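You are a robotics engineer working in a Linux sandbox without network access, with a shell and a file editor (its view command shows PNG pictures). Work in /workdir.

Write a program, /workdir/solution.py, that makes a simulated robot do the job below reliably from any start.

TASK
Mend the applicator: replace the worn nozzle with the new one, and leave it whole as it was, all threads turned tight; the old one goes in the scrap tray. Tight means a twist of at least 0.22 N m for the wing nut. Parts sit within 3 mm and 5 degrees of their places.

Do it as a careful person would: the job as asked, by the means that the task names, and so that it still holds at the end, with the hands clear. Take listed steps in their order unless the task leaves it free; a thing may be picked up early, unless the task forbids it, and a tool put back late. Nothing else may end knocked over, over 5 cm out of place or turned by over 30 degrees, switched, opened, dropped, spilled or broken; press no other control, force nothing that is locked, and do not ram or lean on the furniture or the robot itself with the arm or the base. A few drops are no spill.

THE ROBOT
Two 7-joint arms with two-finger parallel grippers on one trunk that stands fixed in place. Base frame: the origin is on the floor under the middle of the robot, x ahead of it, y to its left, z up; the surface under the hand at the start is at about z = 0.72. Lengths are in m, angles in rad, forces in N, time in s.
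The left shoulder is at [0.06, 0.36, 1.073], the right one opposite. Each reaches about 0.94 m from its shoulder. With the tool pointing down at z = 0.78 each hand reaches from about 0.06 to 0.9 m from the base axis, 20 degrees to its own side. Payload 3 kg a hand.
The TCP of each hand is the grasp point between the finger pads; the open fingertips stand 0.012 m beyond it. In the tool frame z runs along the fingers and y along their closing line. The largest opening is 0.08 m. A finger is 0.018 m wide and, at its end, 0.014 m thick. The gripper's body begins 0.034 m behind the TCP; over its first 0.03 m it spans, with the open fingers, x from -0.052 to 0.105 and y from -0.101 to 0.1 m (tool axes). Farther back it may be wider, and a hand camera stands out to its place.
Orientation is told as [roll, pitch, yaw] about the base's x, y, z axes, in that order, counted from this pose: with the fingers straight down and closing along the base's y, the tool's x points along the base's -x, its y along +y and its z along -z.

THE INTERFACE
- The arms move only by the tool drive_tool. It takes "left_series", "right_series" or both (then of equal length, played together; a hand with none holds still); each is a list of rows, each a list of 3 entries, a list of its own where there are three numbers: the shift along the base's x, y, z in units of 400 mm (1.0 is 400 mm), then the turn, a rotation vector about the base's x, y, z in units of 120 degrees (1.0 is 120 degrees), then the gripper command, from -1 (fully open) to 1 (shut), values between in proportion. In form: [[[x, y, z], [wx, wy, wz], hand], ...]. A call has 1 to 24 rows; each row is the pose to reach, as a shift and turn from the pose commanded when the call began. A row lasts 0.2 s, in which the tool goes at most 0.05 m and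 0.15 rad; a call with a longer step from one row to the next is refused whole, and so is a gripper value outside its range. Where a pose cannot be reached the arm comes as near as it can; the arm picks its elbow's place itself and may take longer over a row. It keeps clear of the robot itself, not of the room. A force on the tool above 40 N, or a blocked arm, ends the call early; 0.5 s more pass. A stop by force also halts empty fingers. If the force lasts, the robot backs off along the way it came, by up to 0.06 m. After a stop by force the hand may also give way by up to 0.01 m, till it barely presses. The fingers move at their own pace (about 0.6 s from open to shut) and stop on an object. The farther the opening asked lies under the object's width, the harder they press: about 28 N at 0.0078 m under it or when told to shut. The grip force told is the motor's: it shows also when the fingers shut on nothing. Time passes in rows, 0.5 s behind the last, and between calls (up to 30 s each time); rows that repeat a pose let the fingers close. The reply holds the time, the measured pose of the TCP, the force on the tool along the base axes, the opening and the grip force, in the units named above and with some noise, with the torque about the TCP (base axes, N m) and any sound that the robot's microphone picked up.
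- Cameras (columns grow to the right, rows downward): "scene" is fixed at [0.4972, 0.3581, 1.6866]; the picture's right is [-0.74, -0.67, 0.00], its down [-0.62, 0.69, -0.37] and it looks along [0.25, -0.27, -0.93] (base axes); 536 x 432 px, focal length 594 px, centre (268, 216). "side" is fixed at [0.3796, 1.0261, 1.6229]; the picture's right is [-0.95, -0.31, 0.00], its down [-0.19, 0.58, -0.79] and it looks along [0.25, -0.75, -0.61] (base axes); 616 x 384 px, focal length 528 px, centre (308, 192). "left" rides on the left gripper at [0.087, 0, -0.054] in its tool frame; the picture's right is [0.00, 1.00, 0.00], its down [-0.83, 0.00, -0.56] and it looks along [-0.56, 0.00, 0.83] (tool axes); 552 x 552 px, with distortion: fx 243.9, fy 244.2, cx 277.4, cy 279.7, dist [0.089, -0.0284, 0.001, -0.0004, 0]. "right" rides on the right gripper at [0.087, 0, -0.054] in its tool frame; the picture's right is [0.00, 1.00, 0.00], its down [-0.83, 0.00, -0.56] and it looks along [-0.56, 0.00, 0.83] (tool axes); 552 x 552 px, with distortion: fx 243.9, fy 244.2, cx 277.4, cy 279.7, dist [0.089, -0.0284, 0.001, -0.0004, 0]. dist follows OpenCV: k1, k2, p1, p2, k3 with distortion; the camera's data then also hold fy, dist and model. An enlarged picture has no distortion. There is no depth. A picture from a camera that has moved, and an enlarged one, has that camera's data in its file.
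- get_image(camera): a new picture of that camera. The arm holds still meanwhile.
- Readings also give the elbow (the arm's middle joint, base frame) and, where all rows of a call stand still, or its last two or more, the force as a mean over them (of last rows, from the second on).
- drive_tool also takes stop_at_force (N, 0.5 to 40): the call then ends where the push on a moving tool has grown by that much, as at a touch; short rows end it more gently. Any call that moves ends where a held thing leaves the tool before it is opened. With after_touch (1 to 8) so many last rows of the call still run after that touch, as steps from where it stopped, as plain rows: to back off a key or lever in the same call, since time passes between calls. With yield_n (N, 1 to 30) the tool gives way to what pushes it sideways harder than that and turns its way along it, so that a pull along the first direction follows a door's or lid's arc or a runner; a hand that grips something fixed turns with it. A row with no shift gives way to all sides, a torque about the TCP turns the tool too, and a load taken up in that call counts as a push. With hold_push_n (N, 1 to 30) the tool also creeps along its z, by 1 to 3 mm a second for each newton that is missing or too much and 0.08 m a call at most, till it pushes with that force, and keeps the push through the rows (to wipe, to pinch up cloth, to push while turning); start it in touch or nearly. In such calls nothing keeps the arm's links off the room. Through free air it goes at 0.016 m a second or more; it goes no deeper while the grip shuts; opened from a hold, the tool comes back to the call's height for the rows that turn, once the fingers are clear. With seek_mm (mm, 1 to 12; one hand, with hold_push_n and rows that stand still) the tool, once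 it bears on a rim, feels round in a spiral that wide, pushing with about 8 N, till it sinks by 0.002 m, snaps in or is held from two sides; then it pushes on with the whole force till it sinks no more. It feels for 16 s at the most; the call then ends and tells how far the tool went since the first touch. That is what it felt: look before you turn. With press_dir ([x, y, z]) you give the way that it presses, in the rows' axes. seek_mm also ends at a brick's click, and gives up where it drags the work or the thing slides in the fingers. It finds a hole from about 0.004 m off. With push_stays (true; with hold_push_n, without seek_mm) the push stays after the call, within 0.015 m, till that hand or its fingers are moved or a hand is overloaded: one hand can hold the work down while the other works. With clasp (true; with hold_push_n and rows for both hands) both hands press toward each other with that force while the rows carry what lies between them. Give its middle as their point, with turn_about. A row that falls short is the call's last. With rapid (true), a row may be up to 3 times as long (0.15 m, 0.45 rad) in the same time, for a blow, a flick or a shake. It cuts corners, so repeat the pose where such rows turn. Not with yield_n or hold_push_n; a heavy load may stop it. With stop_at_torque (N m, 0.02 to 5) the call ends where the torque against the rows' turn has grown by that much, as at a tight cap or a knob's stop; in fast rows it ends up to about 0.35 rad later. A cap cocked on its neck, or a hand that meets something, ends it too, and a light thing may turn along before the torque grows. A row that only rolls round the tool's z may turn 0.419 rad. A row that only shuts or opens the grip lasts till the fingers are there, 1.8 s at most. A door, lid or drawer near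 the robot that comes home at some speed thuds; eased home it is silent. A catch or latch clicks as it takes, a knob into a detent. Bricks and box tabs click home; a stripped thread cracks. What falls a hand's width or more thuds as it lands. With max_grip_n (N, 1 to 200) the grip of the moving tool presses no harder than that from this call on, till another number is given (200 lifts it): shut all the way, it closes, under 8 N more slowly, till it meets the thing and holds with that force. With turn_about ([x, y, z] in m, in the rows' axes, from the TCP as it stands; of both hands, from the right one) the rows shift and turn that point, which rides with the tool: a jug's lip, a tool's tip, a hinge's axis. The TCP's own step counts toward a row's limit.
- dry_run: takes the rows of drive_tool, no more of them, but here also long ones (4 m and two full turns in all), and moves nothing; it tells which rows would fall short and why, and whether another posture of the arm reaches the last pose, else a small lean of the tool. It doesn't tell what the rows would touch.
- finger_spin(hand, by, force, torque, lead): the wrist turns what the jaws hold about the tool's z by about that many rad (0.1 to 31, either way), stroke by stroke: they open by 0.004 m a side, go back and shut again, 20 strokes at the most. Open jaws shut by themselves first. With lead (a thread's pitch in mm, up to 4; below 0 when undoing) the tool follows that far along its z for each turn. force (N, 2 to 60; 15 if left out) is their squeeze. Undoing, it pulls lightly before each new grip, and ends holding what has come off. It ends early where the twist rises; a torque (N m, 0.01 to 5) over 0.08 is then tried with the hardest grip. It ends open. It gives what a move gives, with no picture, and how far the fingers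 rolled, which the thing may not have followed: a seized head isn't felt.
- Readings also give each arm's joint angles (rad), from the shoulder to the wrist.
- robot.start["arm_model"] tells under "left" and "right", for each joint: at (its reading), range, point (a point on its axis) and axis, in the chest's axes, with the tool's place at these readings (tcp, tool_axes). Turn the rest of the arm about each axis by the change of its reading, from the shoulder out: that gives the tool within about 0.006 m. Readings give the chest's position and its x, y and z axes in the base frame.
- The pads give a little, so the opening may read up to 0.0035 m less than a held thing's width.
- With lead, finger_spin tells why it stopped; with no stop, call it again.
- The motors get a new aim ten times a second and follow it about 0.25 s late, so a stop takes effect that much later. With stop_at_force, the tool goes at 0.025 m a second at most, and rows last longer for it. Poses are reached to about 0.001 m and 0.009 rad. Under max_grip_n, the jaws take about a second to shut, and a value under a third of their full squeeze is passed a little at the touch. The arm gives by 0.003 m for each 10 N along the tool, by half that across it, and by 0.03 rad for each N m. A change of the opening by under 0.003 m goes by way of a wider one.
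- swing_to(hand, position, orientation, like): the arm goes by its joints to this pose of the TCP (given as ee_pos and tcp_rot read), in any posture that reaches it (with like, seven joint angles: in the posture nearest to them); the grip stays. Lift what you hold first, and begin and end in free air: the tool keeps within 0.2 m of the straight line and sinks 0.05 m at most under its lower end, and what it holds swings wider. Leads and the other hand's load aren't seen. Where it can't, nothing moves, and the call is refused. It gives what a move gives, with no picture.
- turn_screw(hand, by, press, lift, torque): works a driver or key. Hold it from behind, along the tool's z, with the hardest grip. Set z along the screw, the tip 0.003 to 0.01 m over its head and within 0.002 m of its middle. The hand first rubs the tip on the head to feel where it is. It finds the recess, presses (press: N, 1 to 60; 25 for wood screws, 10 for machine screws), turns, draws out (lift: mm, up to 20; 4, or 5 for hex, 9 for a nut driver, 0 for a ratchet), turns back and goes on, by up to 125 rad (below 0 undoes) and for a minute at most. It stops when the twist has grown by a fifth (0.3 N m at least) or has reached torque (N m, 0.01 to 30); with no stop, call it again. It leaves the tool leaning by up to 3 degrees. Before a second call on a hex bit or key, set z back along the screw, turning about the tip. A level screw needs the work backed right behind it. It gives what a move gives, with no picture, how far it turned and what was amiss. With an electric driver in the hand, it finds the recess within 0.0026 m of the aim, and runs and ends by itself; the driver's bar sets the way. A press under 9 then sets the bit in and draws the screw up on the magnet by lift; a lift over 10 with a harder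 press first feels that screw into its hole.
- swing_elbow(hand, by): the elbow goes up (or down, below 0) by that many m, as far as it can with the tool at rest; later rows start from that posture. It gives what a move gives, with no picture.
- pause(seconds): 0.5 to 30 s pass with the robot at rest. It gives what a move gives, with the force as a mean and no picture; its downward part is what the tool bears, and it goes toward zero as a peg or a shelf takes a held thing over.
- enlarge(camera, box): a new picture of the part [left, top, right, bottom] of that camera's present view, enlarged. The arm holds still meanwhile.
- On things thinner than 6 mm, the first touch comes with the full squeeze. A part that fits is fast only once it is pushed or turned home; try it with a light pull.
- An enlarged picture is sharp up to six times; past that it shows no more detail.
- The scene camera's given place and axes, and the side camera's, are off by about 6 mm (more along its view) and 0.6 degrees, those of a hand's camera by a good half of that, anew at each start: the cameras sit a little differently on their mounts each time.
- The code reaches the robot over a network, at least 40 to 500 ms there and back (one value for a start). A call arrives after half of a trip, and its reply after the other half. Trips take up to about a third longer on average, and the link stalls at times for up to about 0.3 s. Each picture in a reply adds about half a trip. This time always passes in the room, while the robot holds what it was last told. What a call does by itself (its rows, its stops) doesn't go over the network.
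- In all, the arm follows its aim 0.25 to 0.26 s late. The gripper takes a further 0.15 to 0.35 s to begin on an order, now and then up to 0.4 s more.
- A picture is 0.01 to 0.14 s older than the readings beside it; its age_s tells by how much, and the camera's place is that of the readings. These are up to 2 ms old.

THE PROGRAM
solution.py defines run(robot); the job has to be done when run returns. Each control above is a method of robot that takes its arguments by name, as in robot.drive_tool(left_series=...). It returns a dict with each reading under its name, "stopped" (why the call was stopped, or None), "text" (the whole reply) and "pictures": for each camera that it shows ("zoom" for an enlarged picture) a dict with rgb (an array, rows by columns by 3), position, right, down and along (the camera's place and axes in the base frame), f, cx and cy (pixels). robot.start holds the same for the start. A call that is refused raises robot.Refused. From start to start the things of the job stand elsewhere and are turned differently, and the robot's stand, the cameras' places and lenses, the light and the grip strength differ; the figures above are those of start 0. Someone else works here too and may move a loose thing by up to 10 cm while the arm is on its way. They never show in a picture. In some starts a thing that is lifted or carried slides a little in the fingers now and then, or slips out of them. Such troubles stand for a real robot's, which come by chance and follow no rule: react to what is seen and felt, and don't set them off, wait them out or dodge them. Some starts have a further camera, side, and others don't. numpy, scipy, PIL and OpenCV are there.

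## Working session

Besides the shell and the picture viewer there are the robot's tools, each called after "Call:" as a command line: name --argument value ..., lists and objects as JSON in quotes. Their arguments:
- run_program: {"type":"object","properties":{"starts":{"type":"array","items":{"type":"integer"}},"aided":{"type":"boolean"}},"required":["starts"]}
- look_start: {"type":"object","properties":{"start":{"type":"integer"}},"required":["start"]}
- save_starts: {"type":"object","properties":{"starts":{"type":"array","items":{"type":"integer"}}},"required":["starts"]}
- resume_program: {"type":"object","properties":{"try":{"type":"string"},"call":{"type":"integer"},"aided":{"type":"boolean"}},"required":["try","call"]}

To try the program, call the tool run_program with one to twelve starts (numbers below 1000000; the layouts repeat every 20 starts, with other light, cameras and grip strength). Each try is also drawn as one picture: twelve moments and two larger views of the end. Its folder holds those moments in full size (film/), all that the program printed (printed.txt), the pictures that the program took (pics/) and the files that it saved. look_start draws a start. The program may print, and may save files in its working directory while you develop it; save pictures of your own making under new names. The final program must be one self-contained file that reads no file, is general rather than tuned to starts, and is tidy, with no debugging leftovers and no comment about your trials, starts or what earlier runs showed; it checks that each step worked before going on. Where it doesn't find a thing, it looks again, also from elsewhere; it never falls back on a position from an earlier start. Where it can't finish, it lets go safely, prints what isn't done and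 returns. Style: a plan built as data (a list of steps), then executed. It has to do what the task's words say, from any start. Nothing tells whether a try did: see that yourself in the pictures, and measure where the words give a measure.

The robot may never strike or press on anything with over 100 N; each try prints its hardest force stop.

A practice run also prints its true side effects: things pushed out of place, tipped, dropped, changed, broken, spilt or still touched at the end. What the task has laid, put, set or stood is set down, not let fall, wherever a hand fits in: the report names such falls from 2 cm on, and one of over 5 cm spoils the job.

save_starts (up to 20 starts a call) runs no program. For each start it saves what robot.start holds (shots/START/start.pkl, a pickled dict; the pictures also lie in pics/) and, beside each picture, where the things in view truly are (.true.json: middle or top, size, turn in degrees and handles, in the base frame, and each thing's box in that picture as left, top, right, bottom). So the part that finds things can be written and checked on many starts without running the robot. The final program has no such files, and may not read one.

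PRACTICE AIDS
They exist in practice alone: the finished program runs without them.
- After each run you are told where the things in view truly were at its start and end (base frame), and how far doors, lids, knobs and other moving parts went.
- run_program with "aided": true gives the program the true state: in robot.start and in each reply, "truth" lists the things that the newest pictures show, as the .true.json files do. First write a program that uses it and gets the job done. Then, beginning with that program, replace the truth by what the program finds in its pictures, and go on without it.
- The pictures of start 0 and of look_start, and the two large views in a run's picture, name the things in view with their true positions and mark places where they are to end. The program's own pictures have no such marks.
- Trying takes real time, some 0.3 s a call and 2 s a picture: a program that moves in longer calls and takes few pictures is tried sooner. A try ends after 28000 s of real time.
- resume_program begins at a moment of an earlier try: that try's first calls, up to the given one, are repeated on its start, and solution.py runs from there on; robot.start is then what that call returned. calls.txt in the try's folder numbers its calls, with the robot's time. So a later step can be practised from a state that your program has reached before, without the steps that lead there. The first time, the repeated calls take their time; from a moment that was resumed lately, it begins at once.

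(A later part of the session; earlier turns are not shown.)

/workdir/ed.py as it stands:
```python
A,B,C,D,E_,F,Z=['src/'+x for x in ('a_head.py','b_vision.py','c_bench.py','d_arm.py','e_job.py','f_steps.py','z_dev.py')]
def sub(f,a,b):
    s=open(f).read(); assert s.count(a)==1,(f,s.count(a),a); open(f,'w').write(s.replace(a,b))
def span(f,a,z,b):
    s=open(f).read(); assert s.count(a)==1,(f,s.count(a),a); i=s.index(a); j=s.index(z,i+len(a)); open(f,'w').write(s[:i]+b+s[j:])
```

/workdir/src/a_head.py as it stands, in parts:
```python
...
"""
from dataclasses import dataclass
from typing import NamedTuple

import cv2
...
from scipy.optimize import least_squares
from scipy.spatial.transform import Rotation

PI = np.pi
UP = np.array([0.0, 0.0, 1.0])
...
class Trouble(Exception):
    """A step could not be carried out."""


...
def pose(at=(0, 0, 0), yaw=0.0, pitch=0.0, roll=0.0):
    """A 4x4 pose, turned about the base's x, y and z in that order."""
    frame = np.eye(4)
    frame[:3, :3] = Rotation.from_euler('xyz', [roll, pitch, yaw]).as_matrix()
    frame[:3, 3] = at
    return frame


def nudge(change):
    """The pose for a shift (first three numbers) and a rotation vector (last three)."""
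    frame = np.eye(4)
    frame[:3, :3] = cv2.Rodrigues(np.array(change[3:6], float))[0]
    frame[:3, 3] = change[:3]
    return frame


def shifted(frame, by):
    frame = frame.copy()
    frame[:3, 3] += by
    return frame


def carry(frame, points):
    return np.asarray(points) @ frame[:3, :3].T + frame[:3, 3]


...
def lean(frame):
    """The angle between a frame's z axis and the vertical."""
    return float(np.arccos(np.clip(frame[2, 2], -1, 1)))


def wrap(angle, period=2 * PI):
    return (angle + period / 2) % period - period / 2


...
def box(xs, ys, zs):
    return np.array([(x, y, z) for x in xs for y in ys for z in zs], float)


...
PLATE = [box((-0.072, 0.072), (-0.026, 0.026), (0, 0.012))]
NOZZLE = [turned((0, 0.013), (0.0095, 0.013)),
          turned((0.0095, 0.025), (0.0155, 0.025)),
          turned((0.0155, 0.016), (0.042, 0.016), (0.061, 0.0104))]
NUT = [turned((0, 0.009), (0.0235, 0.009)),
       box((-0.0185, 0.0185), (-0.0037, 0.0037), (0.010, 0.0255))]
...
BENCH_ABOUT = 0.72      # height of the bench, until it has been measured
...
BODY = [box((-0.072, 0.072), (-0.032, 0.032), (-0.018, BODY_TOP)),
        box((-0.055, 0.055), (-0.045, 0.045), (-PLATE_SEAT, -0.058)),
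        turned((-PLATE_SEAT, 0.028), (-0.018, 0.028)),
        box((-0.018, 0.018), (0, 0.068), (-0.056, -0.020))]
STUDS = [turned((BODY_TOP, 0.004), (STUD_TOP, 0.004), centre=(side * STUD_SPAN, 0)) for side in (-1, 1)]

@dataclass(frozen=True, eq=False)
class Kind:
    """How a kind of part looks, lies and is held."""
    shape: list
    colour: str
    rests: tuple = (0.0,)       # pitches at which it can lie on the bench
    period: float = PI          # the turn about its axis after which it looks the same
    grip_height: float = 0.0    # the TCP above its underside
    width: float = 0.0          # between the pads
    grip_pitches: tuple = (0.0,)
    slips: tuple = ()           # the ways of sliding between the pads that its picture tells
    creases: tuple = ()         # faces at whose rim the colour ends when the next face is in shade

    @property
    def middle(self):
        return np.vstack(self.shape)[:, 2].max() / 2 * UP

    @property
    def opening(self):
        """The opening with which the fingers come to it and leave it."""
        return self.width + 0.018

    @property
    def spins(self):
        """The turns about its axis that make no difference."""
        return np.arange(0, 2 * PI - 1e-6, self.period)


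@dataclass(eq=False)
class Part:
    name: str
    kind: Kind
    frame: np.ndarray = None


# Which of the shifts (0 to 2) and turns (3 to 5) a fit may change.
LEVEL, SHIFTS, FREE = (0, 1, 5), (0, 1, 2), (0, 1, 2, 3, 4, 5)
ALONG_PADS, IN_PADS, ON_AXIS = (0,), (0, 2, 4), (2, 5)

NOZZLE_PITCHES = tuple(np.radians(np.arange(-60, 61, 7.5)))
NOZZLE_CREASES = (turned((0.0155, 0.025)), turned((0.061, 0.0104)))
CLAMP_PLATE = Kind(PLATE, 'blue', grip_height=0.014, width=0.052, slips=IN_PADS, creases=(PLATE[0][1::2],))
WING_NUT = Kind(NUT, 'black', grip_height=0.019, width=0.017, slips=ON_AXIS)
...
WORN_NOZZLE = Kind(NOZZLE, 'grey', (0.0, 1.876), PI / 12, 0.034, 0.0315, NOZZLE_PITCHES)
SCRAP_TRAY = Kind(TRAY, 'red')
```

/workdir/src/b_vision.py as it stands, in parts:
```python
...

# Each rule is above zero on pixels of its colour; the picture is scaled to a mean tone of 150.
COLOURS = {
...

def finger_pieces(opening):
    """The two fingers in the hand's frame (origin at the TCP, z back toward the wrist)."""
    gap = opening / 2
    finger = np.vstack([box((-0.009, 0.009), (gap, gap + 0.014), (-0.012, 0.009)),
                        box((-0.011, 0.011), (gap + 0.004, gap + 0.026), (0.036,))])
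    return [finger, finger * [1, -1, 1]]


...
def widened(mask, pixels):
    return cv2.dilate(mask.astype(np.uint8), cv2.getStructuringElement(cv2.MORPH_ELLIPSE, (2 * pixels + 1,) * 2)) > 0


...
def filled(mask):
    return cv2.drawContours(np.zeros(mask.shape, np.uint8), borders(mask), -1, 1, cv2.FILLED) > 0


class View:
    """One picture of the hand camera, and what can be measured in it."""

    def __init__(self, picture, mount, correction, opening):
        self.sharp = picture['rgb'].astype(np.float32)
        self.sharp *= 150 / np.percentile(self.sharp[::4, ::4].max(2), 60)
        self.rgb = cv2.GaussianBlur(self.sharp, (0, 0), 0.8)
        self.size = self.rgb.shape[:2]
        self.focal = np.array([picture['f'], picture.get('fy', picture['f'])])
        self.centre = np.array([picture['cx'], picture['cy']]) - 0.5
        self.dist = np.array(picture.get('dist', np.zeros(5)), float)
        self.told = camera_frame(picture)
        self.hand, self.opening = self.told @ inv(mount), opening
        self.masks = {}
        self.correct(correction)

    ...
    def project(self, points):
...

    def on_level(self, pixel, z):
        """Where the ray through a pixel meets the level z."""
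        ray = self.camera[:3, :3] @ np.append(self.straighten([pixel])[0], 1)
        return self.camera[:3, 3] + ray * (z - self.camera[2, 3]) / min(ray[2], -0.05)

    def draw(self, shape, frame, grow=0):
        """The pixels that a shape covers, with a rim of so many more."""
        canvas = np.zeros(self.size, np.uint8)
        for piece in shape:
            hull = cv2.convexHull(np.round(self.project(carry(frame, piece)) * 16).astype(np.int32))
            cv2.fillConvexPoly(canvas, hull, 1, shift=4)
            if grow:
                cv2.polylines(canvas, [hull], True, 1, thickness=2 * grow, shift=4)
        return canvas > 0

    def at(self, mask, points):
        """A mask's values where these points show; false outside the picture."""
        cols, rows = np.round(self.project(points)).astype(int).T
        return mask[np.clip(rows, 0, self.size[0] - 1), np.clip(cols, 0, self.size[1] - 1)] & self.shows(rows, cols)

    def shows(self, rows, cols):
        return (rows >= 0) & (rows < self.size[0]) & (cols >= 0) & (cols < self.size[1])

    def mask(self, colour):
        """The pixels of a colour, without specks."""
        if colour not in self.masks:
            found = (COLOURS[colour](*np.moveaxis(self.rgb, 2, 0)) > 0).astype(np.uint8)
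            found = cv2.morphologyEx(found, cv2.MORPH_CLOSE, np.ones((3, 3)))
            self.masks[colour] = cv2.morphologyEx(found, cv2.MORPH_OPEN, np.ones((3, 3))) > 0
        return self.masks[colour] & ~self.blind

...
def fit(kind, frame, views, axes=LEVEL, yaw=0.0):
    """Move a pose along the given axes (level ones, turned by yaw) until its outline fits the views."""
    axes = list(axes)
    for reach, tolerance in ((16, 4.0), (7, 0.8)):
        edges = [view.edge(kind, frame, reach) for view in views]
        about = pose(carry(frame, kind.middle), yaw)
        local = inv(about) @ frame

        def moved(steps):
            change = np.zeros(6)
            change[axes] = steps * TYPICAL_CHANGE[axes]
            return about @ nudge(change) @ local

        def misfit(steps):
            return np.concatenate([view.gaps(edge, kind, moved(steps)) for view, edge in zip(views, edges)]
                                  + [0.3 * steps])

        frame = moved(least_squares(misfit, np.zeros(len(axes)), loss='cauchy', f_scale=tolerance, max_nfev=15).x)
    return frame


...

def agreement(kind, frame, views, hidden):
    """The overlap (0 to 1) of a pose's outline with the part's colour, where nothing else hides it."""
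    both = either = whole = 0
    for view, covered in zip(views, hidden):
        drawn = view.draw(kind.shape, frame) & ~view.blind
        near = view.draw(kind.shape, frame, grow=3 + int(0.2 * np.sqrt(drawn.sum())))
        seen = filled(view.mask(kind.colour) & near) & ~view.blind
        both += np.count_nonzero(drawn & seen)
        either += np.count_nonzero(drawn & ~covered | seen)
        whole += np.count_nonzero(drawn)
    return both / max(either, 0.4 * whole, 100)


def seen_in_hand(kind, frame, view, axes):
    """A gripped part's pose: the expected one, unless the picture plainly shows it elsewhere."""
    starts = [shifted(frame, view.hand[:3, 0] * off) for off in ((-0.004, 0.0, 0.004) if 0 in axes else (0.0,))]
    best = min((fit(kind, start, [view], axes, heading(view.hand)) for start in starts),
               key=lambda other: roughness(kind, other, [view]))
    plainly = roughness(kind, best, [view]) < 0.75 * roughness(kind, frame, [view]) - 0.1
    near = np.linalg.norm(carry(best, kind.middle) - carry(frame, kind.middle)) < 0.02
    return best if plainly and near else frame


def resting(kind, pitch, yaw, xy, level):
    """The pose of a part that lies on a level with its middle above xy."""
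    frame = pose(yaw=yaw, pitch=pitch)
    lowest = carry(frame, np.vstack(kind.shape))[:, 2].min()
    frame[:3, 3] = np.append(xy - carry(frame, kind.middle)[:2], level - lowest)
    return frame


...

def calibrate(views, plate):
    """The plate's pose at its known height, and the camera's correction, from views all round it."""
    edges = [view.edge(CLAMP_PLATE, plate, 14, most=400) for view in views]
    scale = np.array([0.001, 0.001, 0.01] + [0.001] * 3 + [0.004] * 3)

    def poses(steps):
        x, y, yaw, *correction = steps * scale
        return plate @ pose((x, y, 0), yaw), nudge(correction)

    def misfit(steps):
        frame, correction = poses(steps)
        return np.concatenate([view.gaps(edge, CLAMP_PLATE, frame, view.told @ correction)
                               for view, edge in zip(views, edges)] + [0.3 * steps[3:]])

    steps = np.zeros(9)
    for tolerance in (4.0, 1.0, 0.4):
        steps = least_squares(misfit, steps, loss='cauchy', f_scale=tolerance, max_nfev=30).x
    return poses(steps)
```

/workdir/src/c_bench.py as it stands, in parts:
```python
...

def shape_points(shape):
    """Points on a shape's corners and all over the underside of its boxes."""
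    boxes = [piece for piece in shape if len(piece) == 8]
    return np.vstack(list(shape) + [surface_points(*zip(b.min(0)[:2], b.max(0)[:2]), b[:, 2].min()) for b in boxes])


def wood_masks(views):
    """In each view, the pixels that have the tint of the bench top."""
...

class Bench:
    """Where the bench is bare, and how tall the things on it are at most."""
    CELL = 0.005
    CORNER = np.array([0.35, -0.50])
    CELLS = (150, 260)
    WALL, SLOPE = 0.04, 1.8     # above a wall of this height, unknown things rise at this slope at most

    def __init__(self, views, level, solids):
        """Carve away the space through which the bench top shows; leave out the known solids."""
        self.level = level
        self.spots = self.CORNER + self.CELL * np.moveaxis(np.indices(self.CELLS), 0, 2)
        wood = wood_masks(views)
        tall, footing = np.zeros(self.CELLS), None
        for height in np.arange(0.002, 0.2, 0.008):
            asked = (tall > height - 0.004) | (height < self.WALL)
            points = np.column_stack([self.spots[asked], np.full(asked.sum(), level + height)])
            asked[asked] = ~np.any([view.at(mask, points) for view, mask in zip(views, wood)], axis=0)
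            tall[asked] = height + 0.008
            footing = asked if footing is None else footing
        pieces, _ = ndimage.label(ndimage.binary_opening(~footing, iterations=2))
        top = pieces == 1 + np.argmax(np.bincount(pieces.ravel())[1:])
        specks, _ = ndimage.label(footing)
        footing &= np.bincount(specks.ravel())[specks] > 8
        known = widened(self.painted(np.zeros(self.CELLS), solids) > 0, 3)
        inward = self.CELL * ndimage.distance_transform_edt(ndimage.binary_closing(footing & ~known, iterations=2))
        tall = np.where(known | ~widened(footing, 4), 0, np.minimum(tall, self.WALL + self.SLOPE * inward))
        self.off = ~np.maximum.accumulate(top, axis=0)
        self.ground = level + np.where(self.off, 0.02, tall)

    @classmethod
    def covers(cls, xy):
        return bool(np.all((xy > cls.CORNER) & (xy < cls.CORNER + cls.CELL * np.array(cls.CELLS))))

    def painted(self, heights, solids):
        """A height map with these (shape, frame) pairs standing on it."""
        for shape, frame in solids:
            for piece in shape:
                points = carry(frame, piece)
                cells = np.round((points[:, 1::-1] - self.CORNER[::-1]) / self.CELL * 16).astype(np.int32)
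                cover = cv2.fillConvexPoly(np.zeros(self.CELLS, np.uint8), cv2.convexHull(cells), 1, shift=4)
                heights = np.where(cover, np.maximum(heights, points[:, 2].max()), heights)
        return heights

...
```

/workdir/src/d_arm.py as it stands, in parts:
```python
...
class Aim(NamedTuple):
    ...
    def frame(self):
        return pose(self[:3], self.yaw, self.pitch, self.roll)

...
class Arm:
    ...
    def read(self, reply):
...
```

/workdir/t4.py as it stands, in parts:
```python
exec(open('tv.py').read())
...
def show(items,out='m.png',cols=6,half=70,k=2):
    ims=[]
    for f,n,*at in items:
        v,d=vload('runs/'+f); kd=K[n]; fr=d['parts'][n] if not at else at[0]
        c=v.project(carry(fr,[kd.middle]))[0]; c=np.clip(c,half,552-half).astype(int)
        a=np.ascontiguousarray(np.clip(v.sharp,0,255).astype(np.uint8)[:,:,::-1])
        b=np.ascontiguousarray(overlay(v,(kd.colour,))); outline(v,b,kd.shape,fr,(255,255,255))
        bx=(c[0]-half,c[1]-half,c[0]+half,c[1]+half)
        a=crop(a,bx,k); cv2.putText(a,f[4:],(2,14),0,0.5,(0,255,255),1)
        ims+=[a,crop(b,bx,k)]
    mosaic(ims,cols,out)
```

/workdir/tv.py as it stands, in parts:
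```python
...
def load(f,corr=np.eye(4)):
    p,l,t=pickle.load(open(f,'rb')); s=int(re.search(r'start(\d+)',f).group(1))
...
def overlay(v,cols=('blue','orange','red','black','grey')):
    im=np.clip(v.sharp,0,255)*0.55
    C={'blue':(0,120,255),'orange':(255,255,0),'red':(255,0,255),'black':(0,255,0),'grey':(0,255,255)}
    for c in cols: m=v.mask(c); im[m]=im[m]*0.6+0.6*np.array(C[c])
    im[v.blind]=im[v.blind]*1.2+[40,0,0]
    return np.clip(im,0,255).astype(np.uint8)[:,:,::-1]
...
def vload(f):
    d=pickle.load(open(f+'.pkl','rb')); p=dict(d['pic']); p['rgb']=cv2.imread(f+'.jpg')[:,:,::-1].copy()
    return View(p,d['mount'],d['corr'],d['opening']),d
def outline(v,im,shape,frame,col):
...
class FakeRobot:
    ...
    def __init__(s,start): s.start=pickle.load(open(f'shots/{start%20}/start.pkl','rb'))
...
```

View /workdir/m.png

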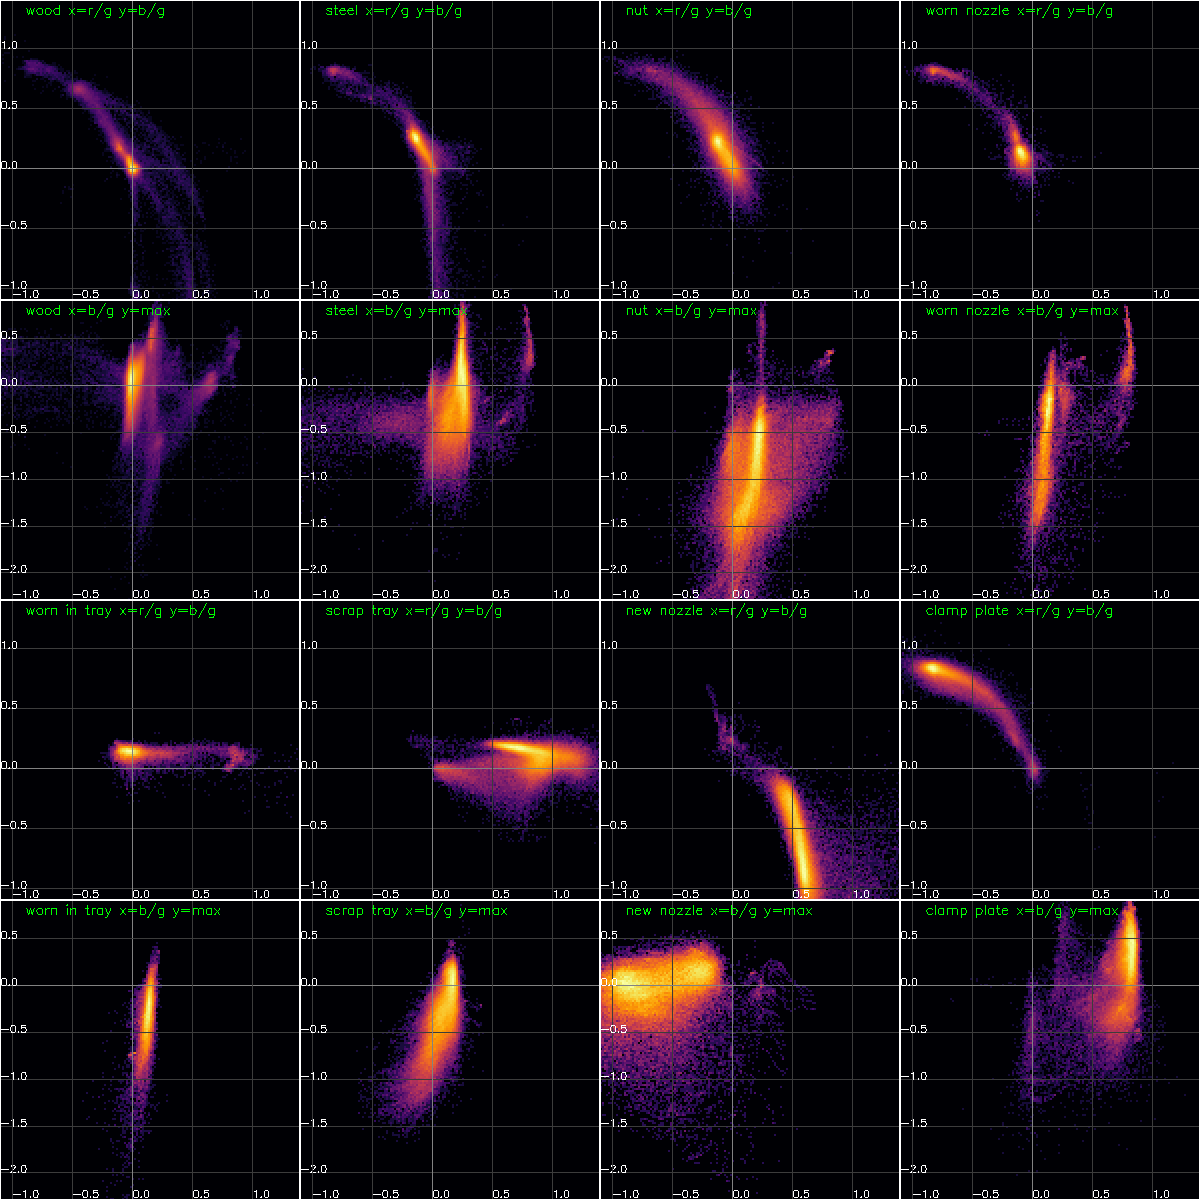

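```bash
cd /workdir && cp -r src src_v1 && python - <<'E'
from ed import *
sub(A,"from dataclasses import dataclass\n","from dataclasses import dataclass\nfrom functools import cached_property\n")
sub(A,"from scipy.spatial.transform import Rotation\n","from scipy.spatial import ConvexHull\nfrom scipy.spatial.transform import Rotation\n")
sub(A,'''    """A step could not be carried out."""
''','''    """A step could not be carried out."""
''')
sub(A,"def wrap(angle",'''def tilt_axis(frame):
    """The level line about which a frame is tipped; its x axis if it is upright or upside down."""
    axis = np.cross(UP, frame[:3, 2]) if 1e-6 < lean(frame) < 2.8 else frame[:3, 0] * [1, 1, 0]
    return axis / np.linalg.norm(axis)


def tilted(frame, tilt):
    """The orientation of a frame that is tipped on or back until it leans by tilt."""
    return nudge([0, 0, 0, *tilt_axis(frame) * (tilt - lean(frame))]) @ shifted(frame, -frame[:3, 3])


def wrap(angle''')
span(A,"@dataclass(frozen=True, eq=False)\nclass Kind:","# Which of the shifts",'''@dataclass(frozen=True, eq=False)
class Kind:
    """How a kind of part looks, lies and is held."""
    shape: list
    colour: str
    rests: tuple = (0.0,)       # tilts about its x axis at which it can lie on the bench
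    rights_from: float = 0.22   # the tilt from which it falls back on its foot
    period: float = PI          # the turn about its axis after which it looks the same
    grip_height: float = 0.0    # the TCP above its underside
    width: float = 0.0          # between the pads
    grip_pitches: tuple = (0.0,)
    slips: tuple = ()           # the ways of sliding between the pads that its picture tells
    creases: tuple = ()         # faces at whose rim the colour ends when the next face is in shade

    @cached_property
    def corners(self):
        return np.vstack(self.shape)

    @cached_property
    def points(self):
        """Its corners, and points all through it."""
        grid = box(*[np.linspace(low, high, 2 + int((high - low) / 0.004))
                     for low, high in zip(self.corners.min(0), self.corners.max(0))])
        faces = [ConvexHull(piece).equations for piece in self.shape]
        inside = np.any([(grid @ face[:, :3].T + face[:, 3]).max(1) < 1e-6 for face in faces], axis=0)
        return np.vstack([self.corners, grid[inside]])

    @property
    def middle(self):
        return self.corners[:, 2].max() / 2 * UP

    @property
    def spins(self):
        """The turns about its axis that make no difference."""
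        return np.arange(0, 2 * PI - 1e-6, self.period)

    def centre(self, frame):
        return carry(frame, self.middle)

    def bottom(self, frame):
        return carry(frame, self.corners)[:, 2].min()

    def resting(self, frame, xy, level):
        """The pose with this frame's orientation that touches a level, with its middle above xy."""
        return shifted(frame, np.append(xy - self.centre(frame)[:2], level - self.bottom(frame)))

    def nearest_rest(self, frame):
        return min(self.rests, key=lambda rest: abs(rest - lean(frame)))

    def like(self, frame, other):
        """Of the poses that look the same as this one, the nearest to the other."""
        spins = self.spins if self.period == PI else np.radians(np.arange(360))
        return max((frame @ pose(yaw=spin) for spin in spins), key=lambda spun: (spun[:3, :3] * other[:3, :3]).sum())


@dataclass(eq=False)
class Part:
    name: str
    kind: Kind
    frame: np.ndarray = None    # where it is or, if it is lost, where it was last
    lost: bool = False


''')
span(A,"CLAMP_PLATE = Kind(","SCRAP_TRAY =",'''NOZZLE_RESTS = (0.0, 0.64, 1.876)
CLAMP_PLATE = Kind(PLATE, 'blue', rights_from=1.1, grip_height=0.014, width=0.052, slips=IN_PADS,
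                   creases=(PLATE[0][1::2],))
WING_NUT = Kind(NUT, 'black', (0.0, PI / 2, PI), grip_height=0.019, width=0.017, slips=ON_AXIS)
WORN_NOZZLE = Kind(NOZZLE, 'grey', NOZZLE_RESTS, period=PI / 12, grip_height=0.034, width=0.0315,
                   grip_pitches=NOZZLE_PITCHES)
NEW_NOZZLE = replace(WORN_NOZZLE, colour='orange', slips=IN_PADS, creases=NOZZLE_CREASES)
''')
sub(A,"from dataclasses import dataclass\n","from dataclasses import dataclass, replace\n")

span(B,"# Each rule is above zero","def finger_pieces",'''# The rules take a pixel's redness, blueness and lightness (logarithms, counted from the bench
# top's), and whether the applicator's steel lies behind it.
COLOURS = {
    'wood': lambda red, blue, light, steel: (np.abs(red + 0.3 * blue) < 0.08) & between(blue, -0.22, 0.10)
    & (light > -0.7),
    'blue': lambda red, blue, light, steel: blue - red > 0.85,
    'orange': lambda red, blue, light, steel: (red > 0.28) & (blue < np.minimum(-0.12 + 0.25 * light, 0.4 - red).clip(-0.8, -0.12)),
    'red': lambda red, blue, light, steel: (red > 0.42) & (blue > np.minimum(-0.12 + 0.25 * light, 0.4 - red).clip(-0.8, -0.12)),
    'black': lambda red, blue, light, steel: between(blue, np.minimum(0.175 + 0.25 * light, 0.19), 0.35 - 0.35 * light.clip(max=0))
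    & (red < 0.3) & (~steel | (light < -0.75)),
    'grey': lambda red, blue, light, steel: between(blue - 0.05 * light, 0.07, np.where(steel, 0.19, 0.35))
    & between(red, -0.22, 0.38) & (light < 0.2),
}


def between(values, low, high):
    return (values > low) & (values < high)


def bench_colour(picture):
    """The colour of the bench top, which fills much of this picture."""
    pixels = cv2.blur(picture['rgb'].astype(np.float32), (5, 5))[::4, ::4].reshape(-1, 3) + 1
    red, green, blue = np.log(pixels).T
    tan = pixels[between(red - green, 0.05, 0.35) & between(green - blue, 0.12, 0.5) & (green > np.percentile(green, 40))]
    tints = np.log(tan[:, ::2] / tan[:, 1:2])
    return np.median(tan[np.linalg.norm(tints - np.median(tints, axis=0), axis=1) < 0.06], axis=0)


''')
span(B,"    def __init__(self, picture, mount, correction, opening):","        self.focal =",'''    def __init__(self, picture, mount, correction, opening, wood):
        self.sharp = (picture['rgb'] * (120 / wood)).astype(np.float32)
        red, green, blue = np.moveaxis(np.log(cv2.GaussianBlur(self.sharp, (0, 0), 0.8) / 120 + 0.04), 2, 0)
        self.tones = red - green, blue - green, np.maximum(np.maximum(red, green), blue)
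        self.size = red.shape
        self.steel = np.zeros(self.size, bool)
''')
sub(B,"found = (COLOURS[colour](*np.moveaxis(self.rgb, 2, 0)) > 0).astype(np.uint8)","found = COLOURS[colour](*self.tones, self.steel).astype(np.uint8)")
span(B,"    def on_level(self","    def draw(self","")
span(B,"    def at(self, mask","    def mask(self",'''    def at(self, mask, points):
        """A mask's values where these points show; zero outside the picture."""
        cols, rows = np.round(self.project(points)).astype(int).T
        inside = between(rows, -1, self.size[0]) & between(cols, -1, self.size[1])
        return mask[rows * inside, cols * inside] * inside

    def cover(self, solids, kind, frame):
        """The pixels where these (shape, frame) pairs may hide a part."""
        pieces = [carry(where, piece) for shape, where in solids for piece in shape]
        eye, farthest = self.camera[:3, 3], kind.centre(frame)
        return self.draw([piece for piece in pieces if piece[:, 2].max() > kind.bottom(frame) + 0.003
                          and np.min((piece - farthest) @ (farthest - eye)) < 0], np.eye(4), grow=1)

''')
span(B,"def agreement(","def seen_in_hand",'''def agreement(kind, frame, views, solids=()):
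    """The overlap (0 to 1) of a pose's outline with the part's colour; less if little of it is in sight."""
    both = either = in_sight = 0
    for view in views:
        share = view.at(~view.blind, carry(frame, kind.points[::5])).mean()
        if share < 0.2:
            continue
        drawn = view.draw(kind.shape, frame) & ~view.blind
        near = view.draw(kind.shape, frame, grow=3 + int(0.2 * np.sqrt(drawn.sum())))
        seen = filled(view.mask(kind.colour) & near) & ~view.blind
        unhidden = drawn & (seen | ~view.cover(solids, kind, frame))
        both += np.count_nonzero(drawn & seen)
        either += np.count_nonzero(unhidden | seen)
        in_sight += share * unhidden.sum() / max(drawn.sum(), 1)
    return both / max(either, 100) * min(in_sight / min(0.45 * len(views), 1.3), 1)


''')
span(B,"def resting(kind","def calibrate",'''SPACE = np.stack(np.mgrid[0.46:0.98:0.006, -0.40:0.56:0.006, 0.004:0.15:0.006], axis=-1) + BENCH_ABOUT * UP


def clumps(kind, views, solids, empty):
    """The middles of the likeliest places, in the empty part of SPACE, where the views show a part's colour."""
    points, votes = SPACE[empty], np.zeros(empty.shape)
    for view in views:
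        shown = widened(filled(view.mask(kind.colour)), 1)
        unknown = np.any([view.blind] + [view.draw(shape, frame) for shape, frame in solids], axis=0)
        votes[empty] += view.at(np.where(shown, 1, np.where(unknown, 0, -2)), points)
    votes = np.clip(votes - 1, 0, 3)
    radius = np.linalg.norm(kind.corners - kind.middle, axis=1).max()
    for _ in range(4):
        density = ndimage.gaussian_filter(votes, radius / 0.018, mode='constant')
        if density.max() < 0.01:
            return
        centre = SPACE.reshape(-1, 3)[density.argmax()]
        for _ in range(3):
            ball = np.linalg.norm(SPACE - centre, axis=3) < 1.2 * radius
            centre = np.average(SPACE[ball], axis=0, weights=votes[ball] + 1e-6)
        votes[ball] = 0
        yield centre


def guesses(kind, views, centre, rests):
    """For each way of lying, a few poses at this centre that start from the one most filled with colour."""
    def filling(frame):
        return sum(view.at(view.mask(kind.colour), carry(frame, kind.points[::3])).mean() for view in views)

    for rest in rests:
        yaws = np.arange(0, 2 * PI if 0 < rest < PI else kind.period, PI / 8)
        frames = [pose(centre, yaw, roll=rest) @ pose(-kind.middle) for yaw in yaws]
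        yield from frames[np.argmax([filling(frame) for frame in frames]) % 4::4]


def settled(kind, frame, levels):
    """The pose nearest to this one in which a part rests on one of the levels."""
    level = min(levels, key=lambda level: abs(level - kind.bottom(frame)))
    return kind.resting(tilted(frame, kind.nearest_rest(frame)), kind.centre(frame)[:2], level)


def locate(kind, views, solids, levels, centres, fallen):
    """(agreement, pose) pairs for a part near one of the centres, best first. A fallen part may lie anyhow."""
    def scored(frames):
        return sorted(((agreement(kind, frame, views, solids), frame) for frame in frames), key=lambda pair: -pair[0])

    frames = [frame for centre in centres for frame in guesses(kind, views, centre, kind.rests if fallen else (0.0,))]
    if not fallen:
        return scored(fit(kind, frame, views) for _, frame in scored(settled(kind, frame, levels) for frame in frames)[:3])
    loose = scored(fit(kind, frame, views, FREE) for _, frame in scored(frames)[:12])
    loose = scored(fit(kind, fit(kind, frame, views, FREE), views, FREE) for _, frame in loose[:5])
    at_rest = scored(fit(kind, settled(kind, frame, levels), views) for _, frame in loose)
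    return sorted(at_rest + [(score - 0.03, frame) for score, frame in loose], key=lambda pair: -pair[0])


''')
sub(B,"about = pose(carry(frame, kind.middle), yaw)","about = pose(kind.centre(frame), yaw)")
sub(B,"np.linalg.norm(carry(best, kind.middle) - carry(frame, kind.middle)) < 0.02","np.linalg.norm(kind.centre(best) - kind.centre(frame)) < 0.02")
span(C,"def shape_points(shape):","class Bench:",'''def wood_mask(view):
    """The pixels that surely show the bench top."""
    other = cv2.medianBlur((~COLOURS['wood'](*view.tones, view.steel)).astype(np.uint8), 3) | view.blind
    return widened(~widened(other, 5), 4)


''')
sub(C,"wood = wood_masks(views)","wood = [wood_mask(view) for view in views]")
span(C,"    @classmethod\n    def covers","    def painted","")
E
python - <<'E'
s=open('/workdir/tv.py').read()
s=s.replace("""    return View(p,d['mount'],d['corr'],d['opening']),d""","""    v=View(p,d['mount'],d['corr'],d['opening'],wood_of(f.rsplit('/',1)[0]))
    if d['app'] is not None: set_steel(v,d['app'],d['parts']['clamp plate'])
    return v,d
_W={}
def wood_of(run):
    if run not in _W:
        src=run
        if not glob.glob(run+'/v003.jpg'): src='runs/'+pickle.load(open(sorted(glob.glob(run+'/state*.pkl'))[0],'rb'))[1]['src']
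        _W[run]=bench_colour({'rgb':cv2.imread(src+'/v003.jpg')[:,:,::-1]})
    return _W[run]
def set_steel(v,app,plate):
    v.steel=v.draw(BODY+STUDS,app,grow=2)&~(v.draw(PLATE,plate)&(plate[2,3]>app[2,3]-0.01))
def rawim(f): return cv2.imread(f+'.jpg')""")
s=s.replace("im=np.clip(v.sharp,0,255)*0.55","im=np.clip(v.sharp*[1.25,1.05,0.8],0,255)*0.55")
open('/workdir/tv.py','w').write(s)
s=open('/workdir/t4.py').read()
s=s.replace("np.ascontiguousarray(np.clip(v.sharp,0,255).astype(np.uint8)[:,:,::-1])","rawim('runs/'+f)").replace("resting(WORN","XX(WORN")
open('/workdir/t4.py','w').write(s)
E
python - <<'E'
exec(open('/workdir/t4.py').read())
data=pickle.load(open('pix.pkl','rb'))
for r,rows in data.items():
    w=np.median(np.vstack([o['wood'] for f,o in rows[:14] if 'wood' in o]),0); e=wood_of(r); q=np.log(e/w)
    print(r[-8:],np.round([q[0]-q[1],q[2]-q[1],q[1]],3),end=' | ')
show([('017_start7/v127','right nut'),('017_start9/v189','left nut'),('017_start19/v131','right nut'),
('017_start6/v158','worn nozzle'),('017_start17/v154','worn nozzle'),('017_start18/v156','worn nozzle'),
('017_start7/v131','right nut',pose((0.7331,0.121,0.72))),('017_start12/v076','left nut',pose((0.7306,0.2283,0.72))),('017_start9/v205','left nut',pose((0.9478,0.369,0.72),PI/2)),
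('017_start17/v158','worn nozzle',pose((0.7381,0.145,0.72))),('017_start12/v076','left nut',pose((0.61,0.262,0.72))),('017_start19/v193','new nozzle')])
E
```

```text
5_start1 [ 0.002 -0.01   0.017] | _start10 [-0.004 -0.003  0.04 ] | _start11 [ 0.006 -0.012 -0.086] | _start15 [ 0.007 -0.011 -0.093] | _start16 [ 0.002  0.003 -0.001] | 5_start8 [-0.003 -0.002  0.053] | _start12 [ 0.003 -0.    -0.037] | _start14 [ 0.002 -0.006  0.031] | _start17 [ 0.003 -0.     0.112] | _start18 [-0.003 -0.004  0.013] | _start19 [ 0.006 -0.008 -0.052] | 7_start2 [ 0.006 -0.014 -0.069] | 7_start3 [ 0.001 -0.006 -0.013] | 7_start4 [ 0.002 -0.008 -0.025] | 7_start5 [ 0.    -0.009 -0.093] | 7_start6 [-0.002 -0.005  0.038] | 7_start7 [ 0.001 -0.     0.013] | 7_start9 [ 0.002 -0.004 -0.015] | 
```

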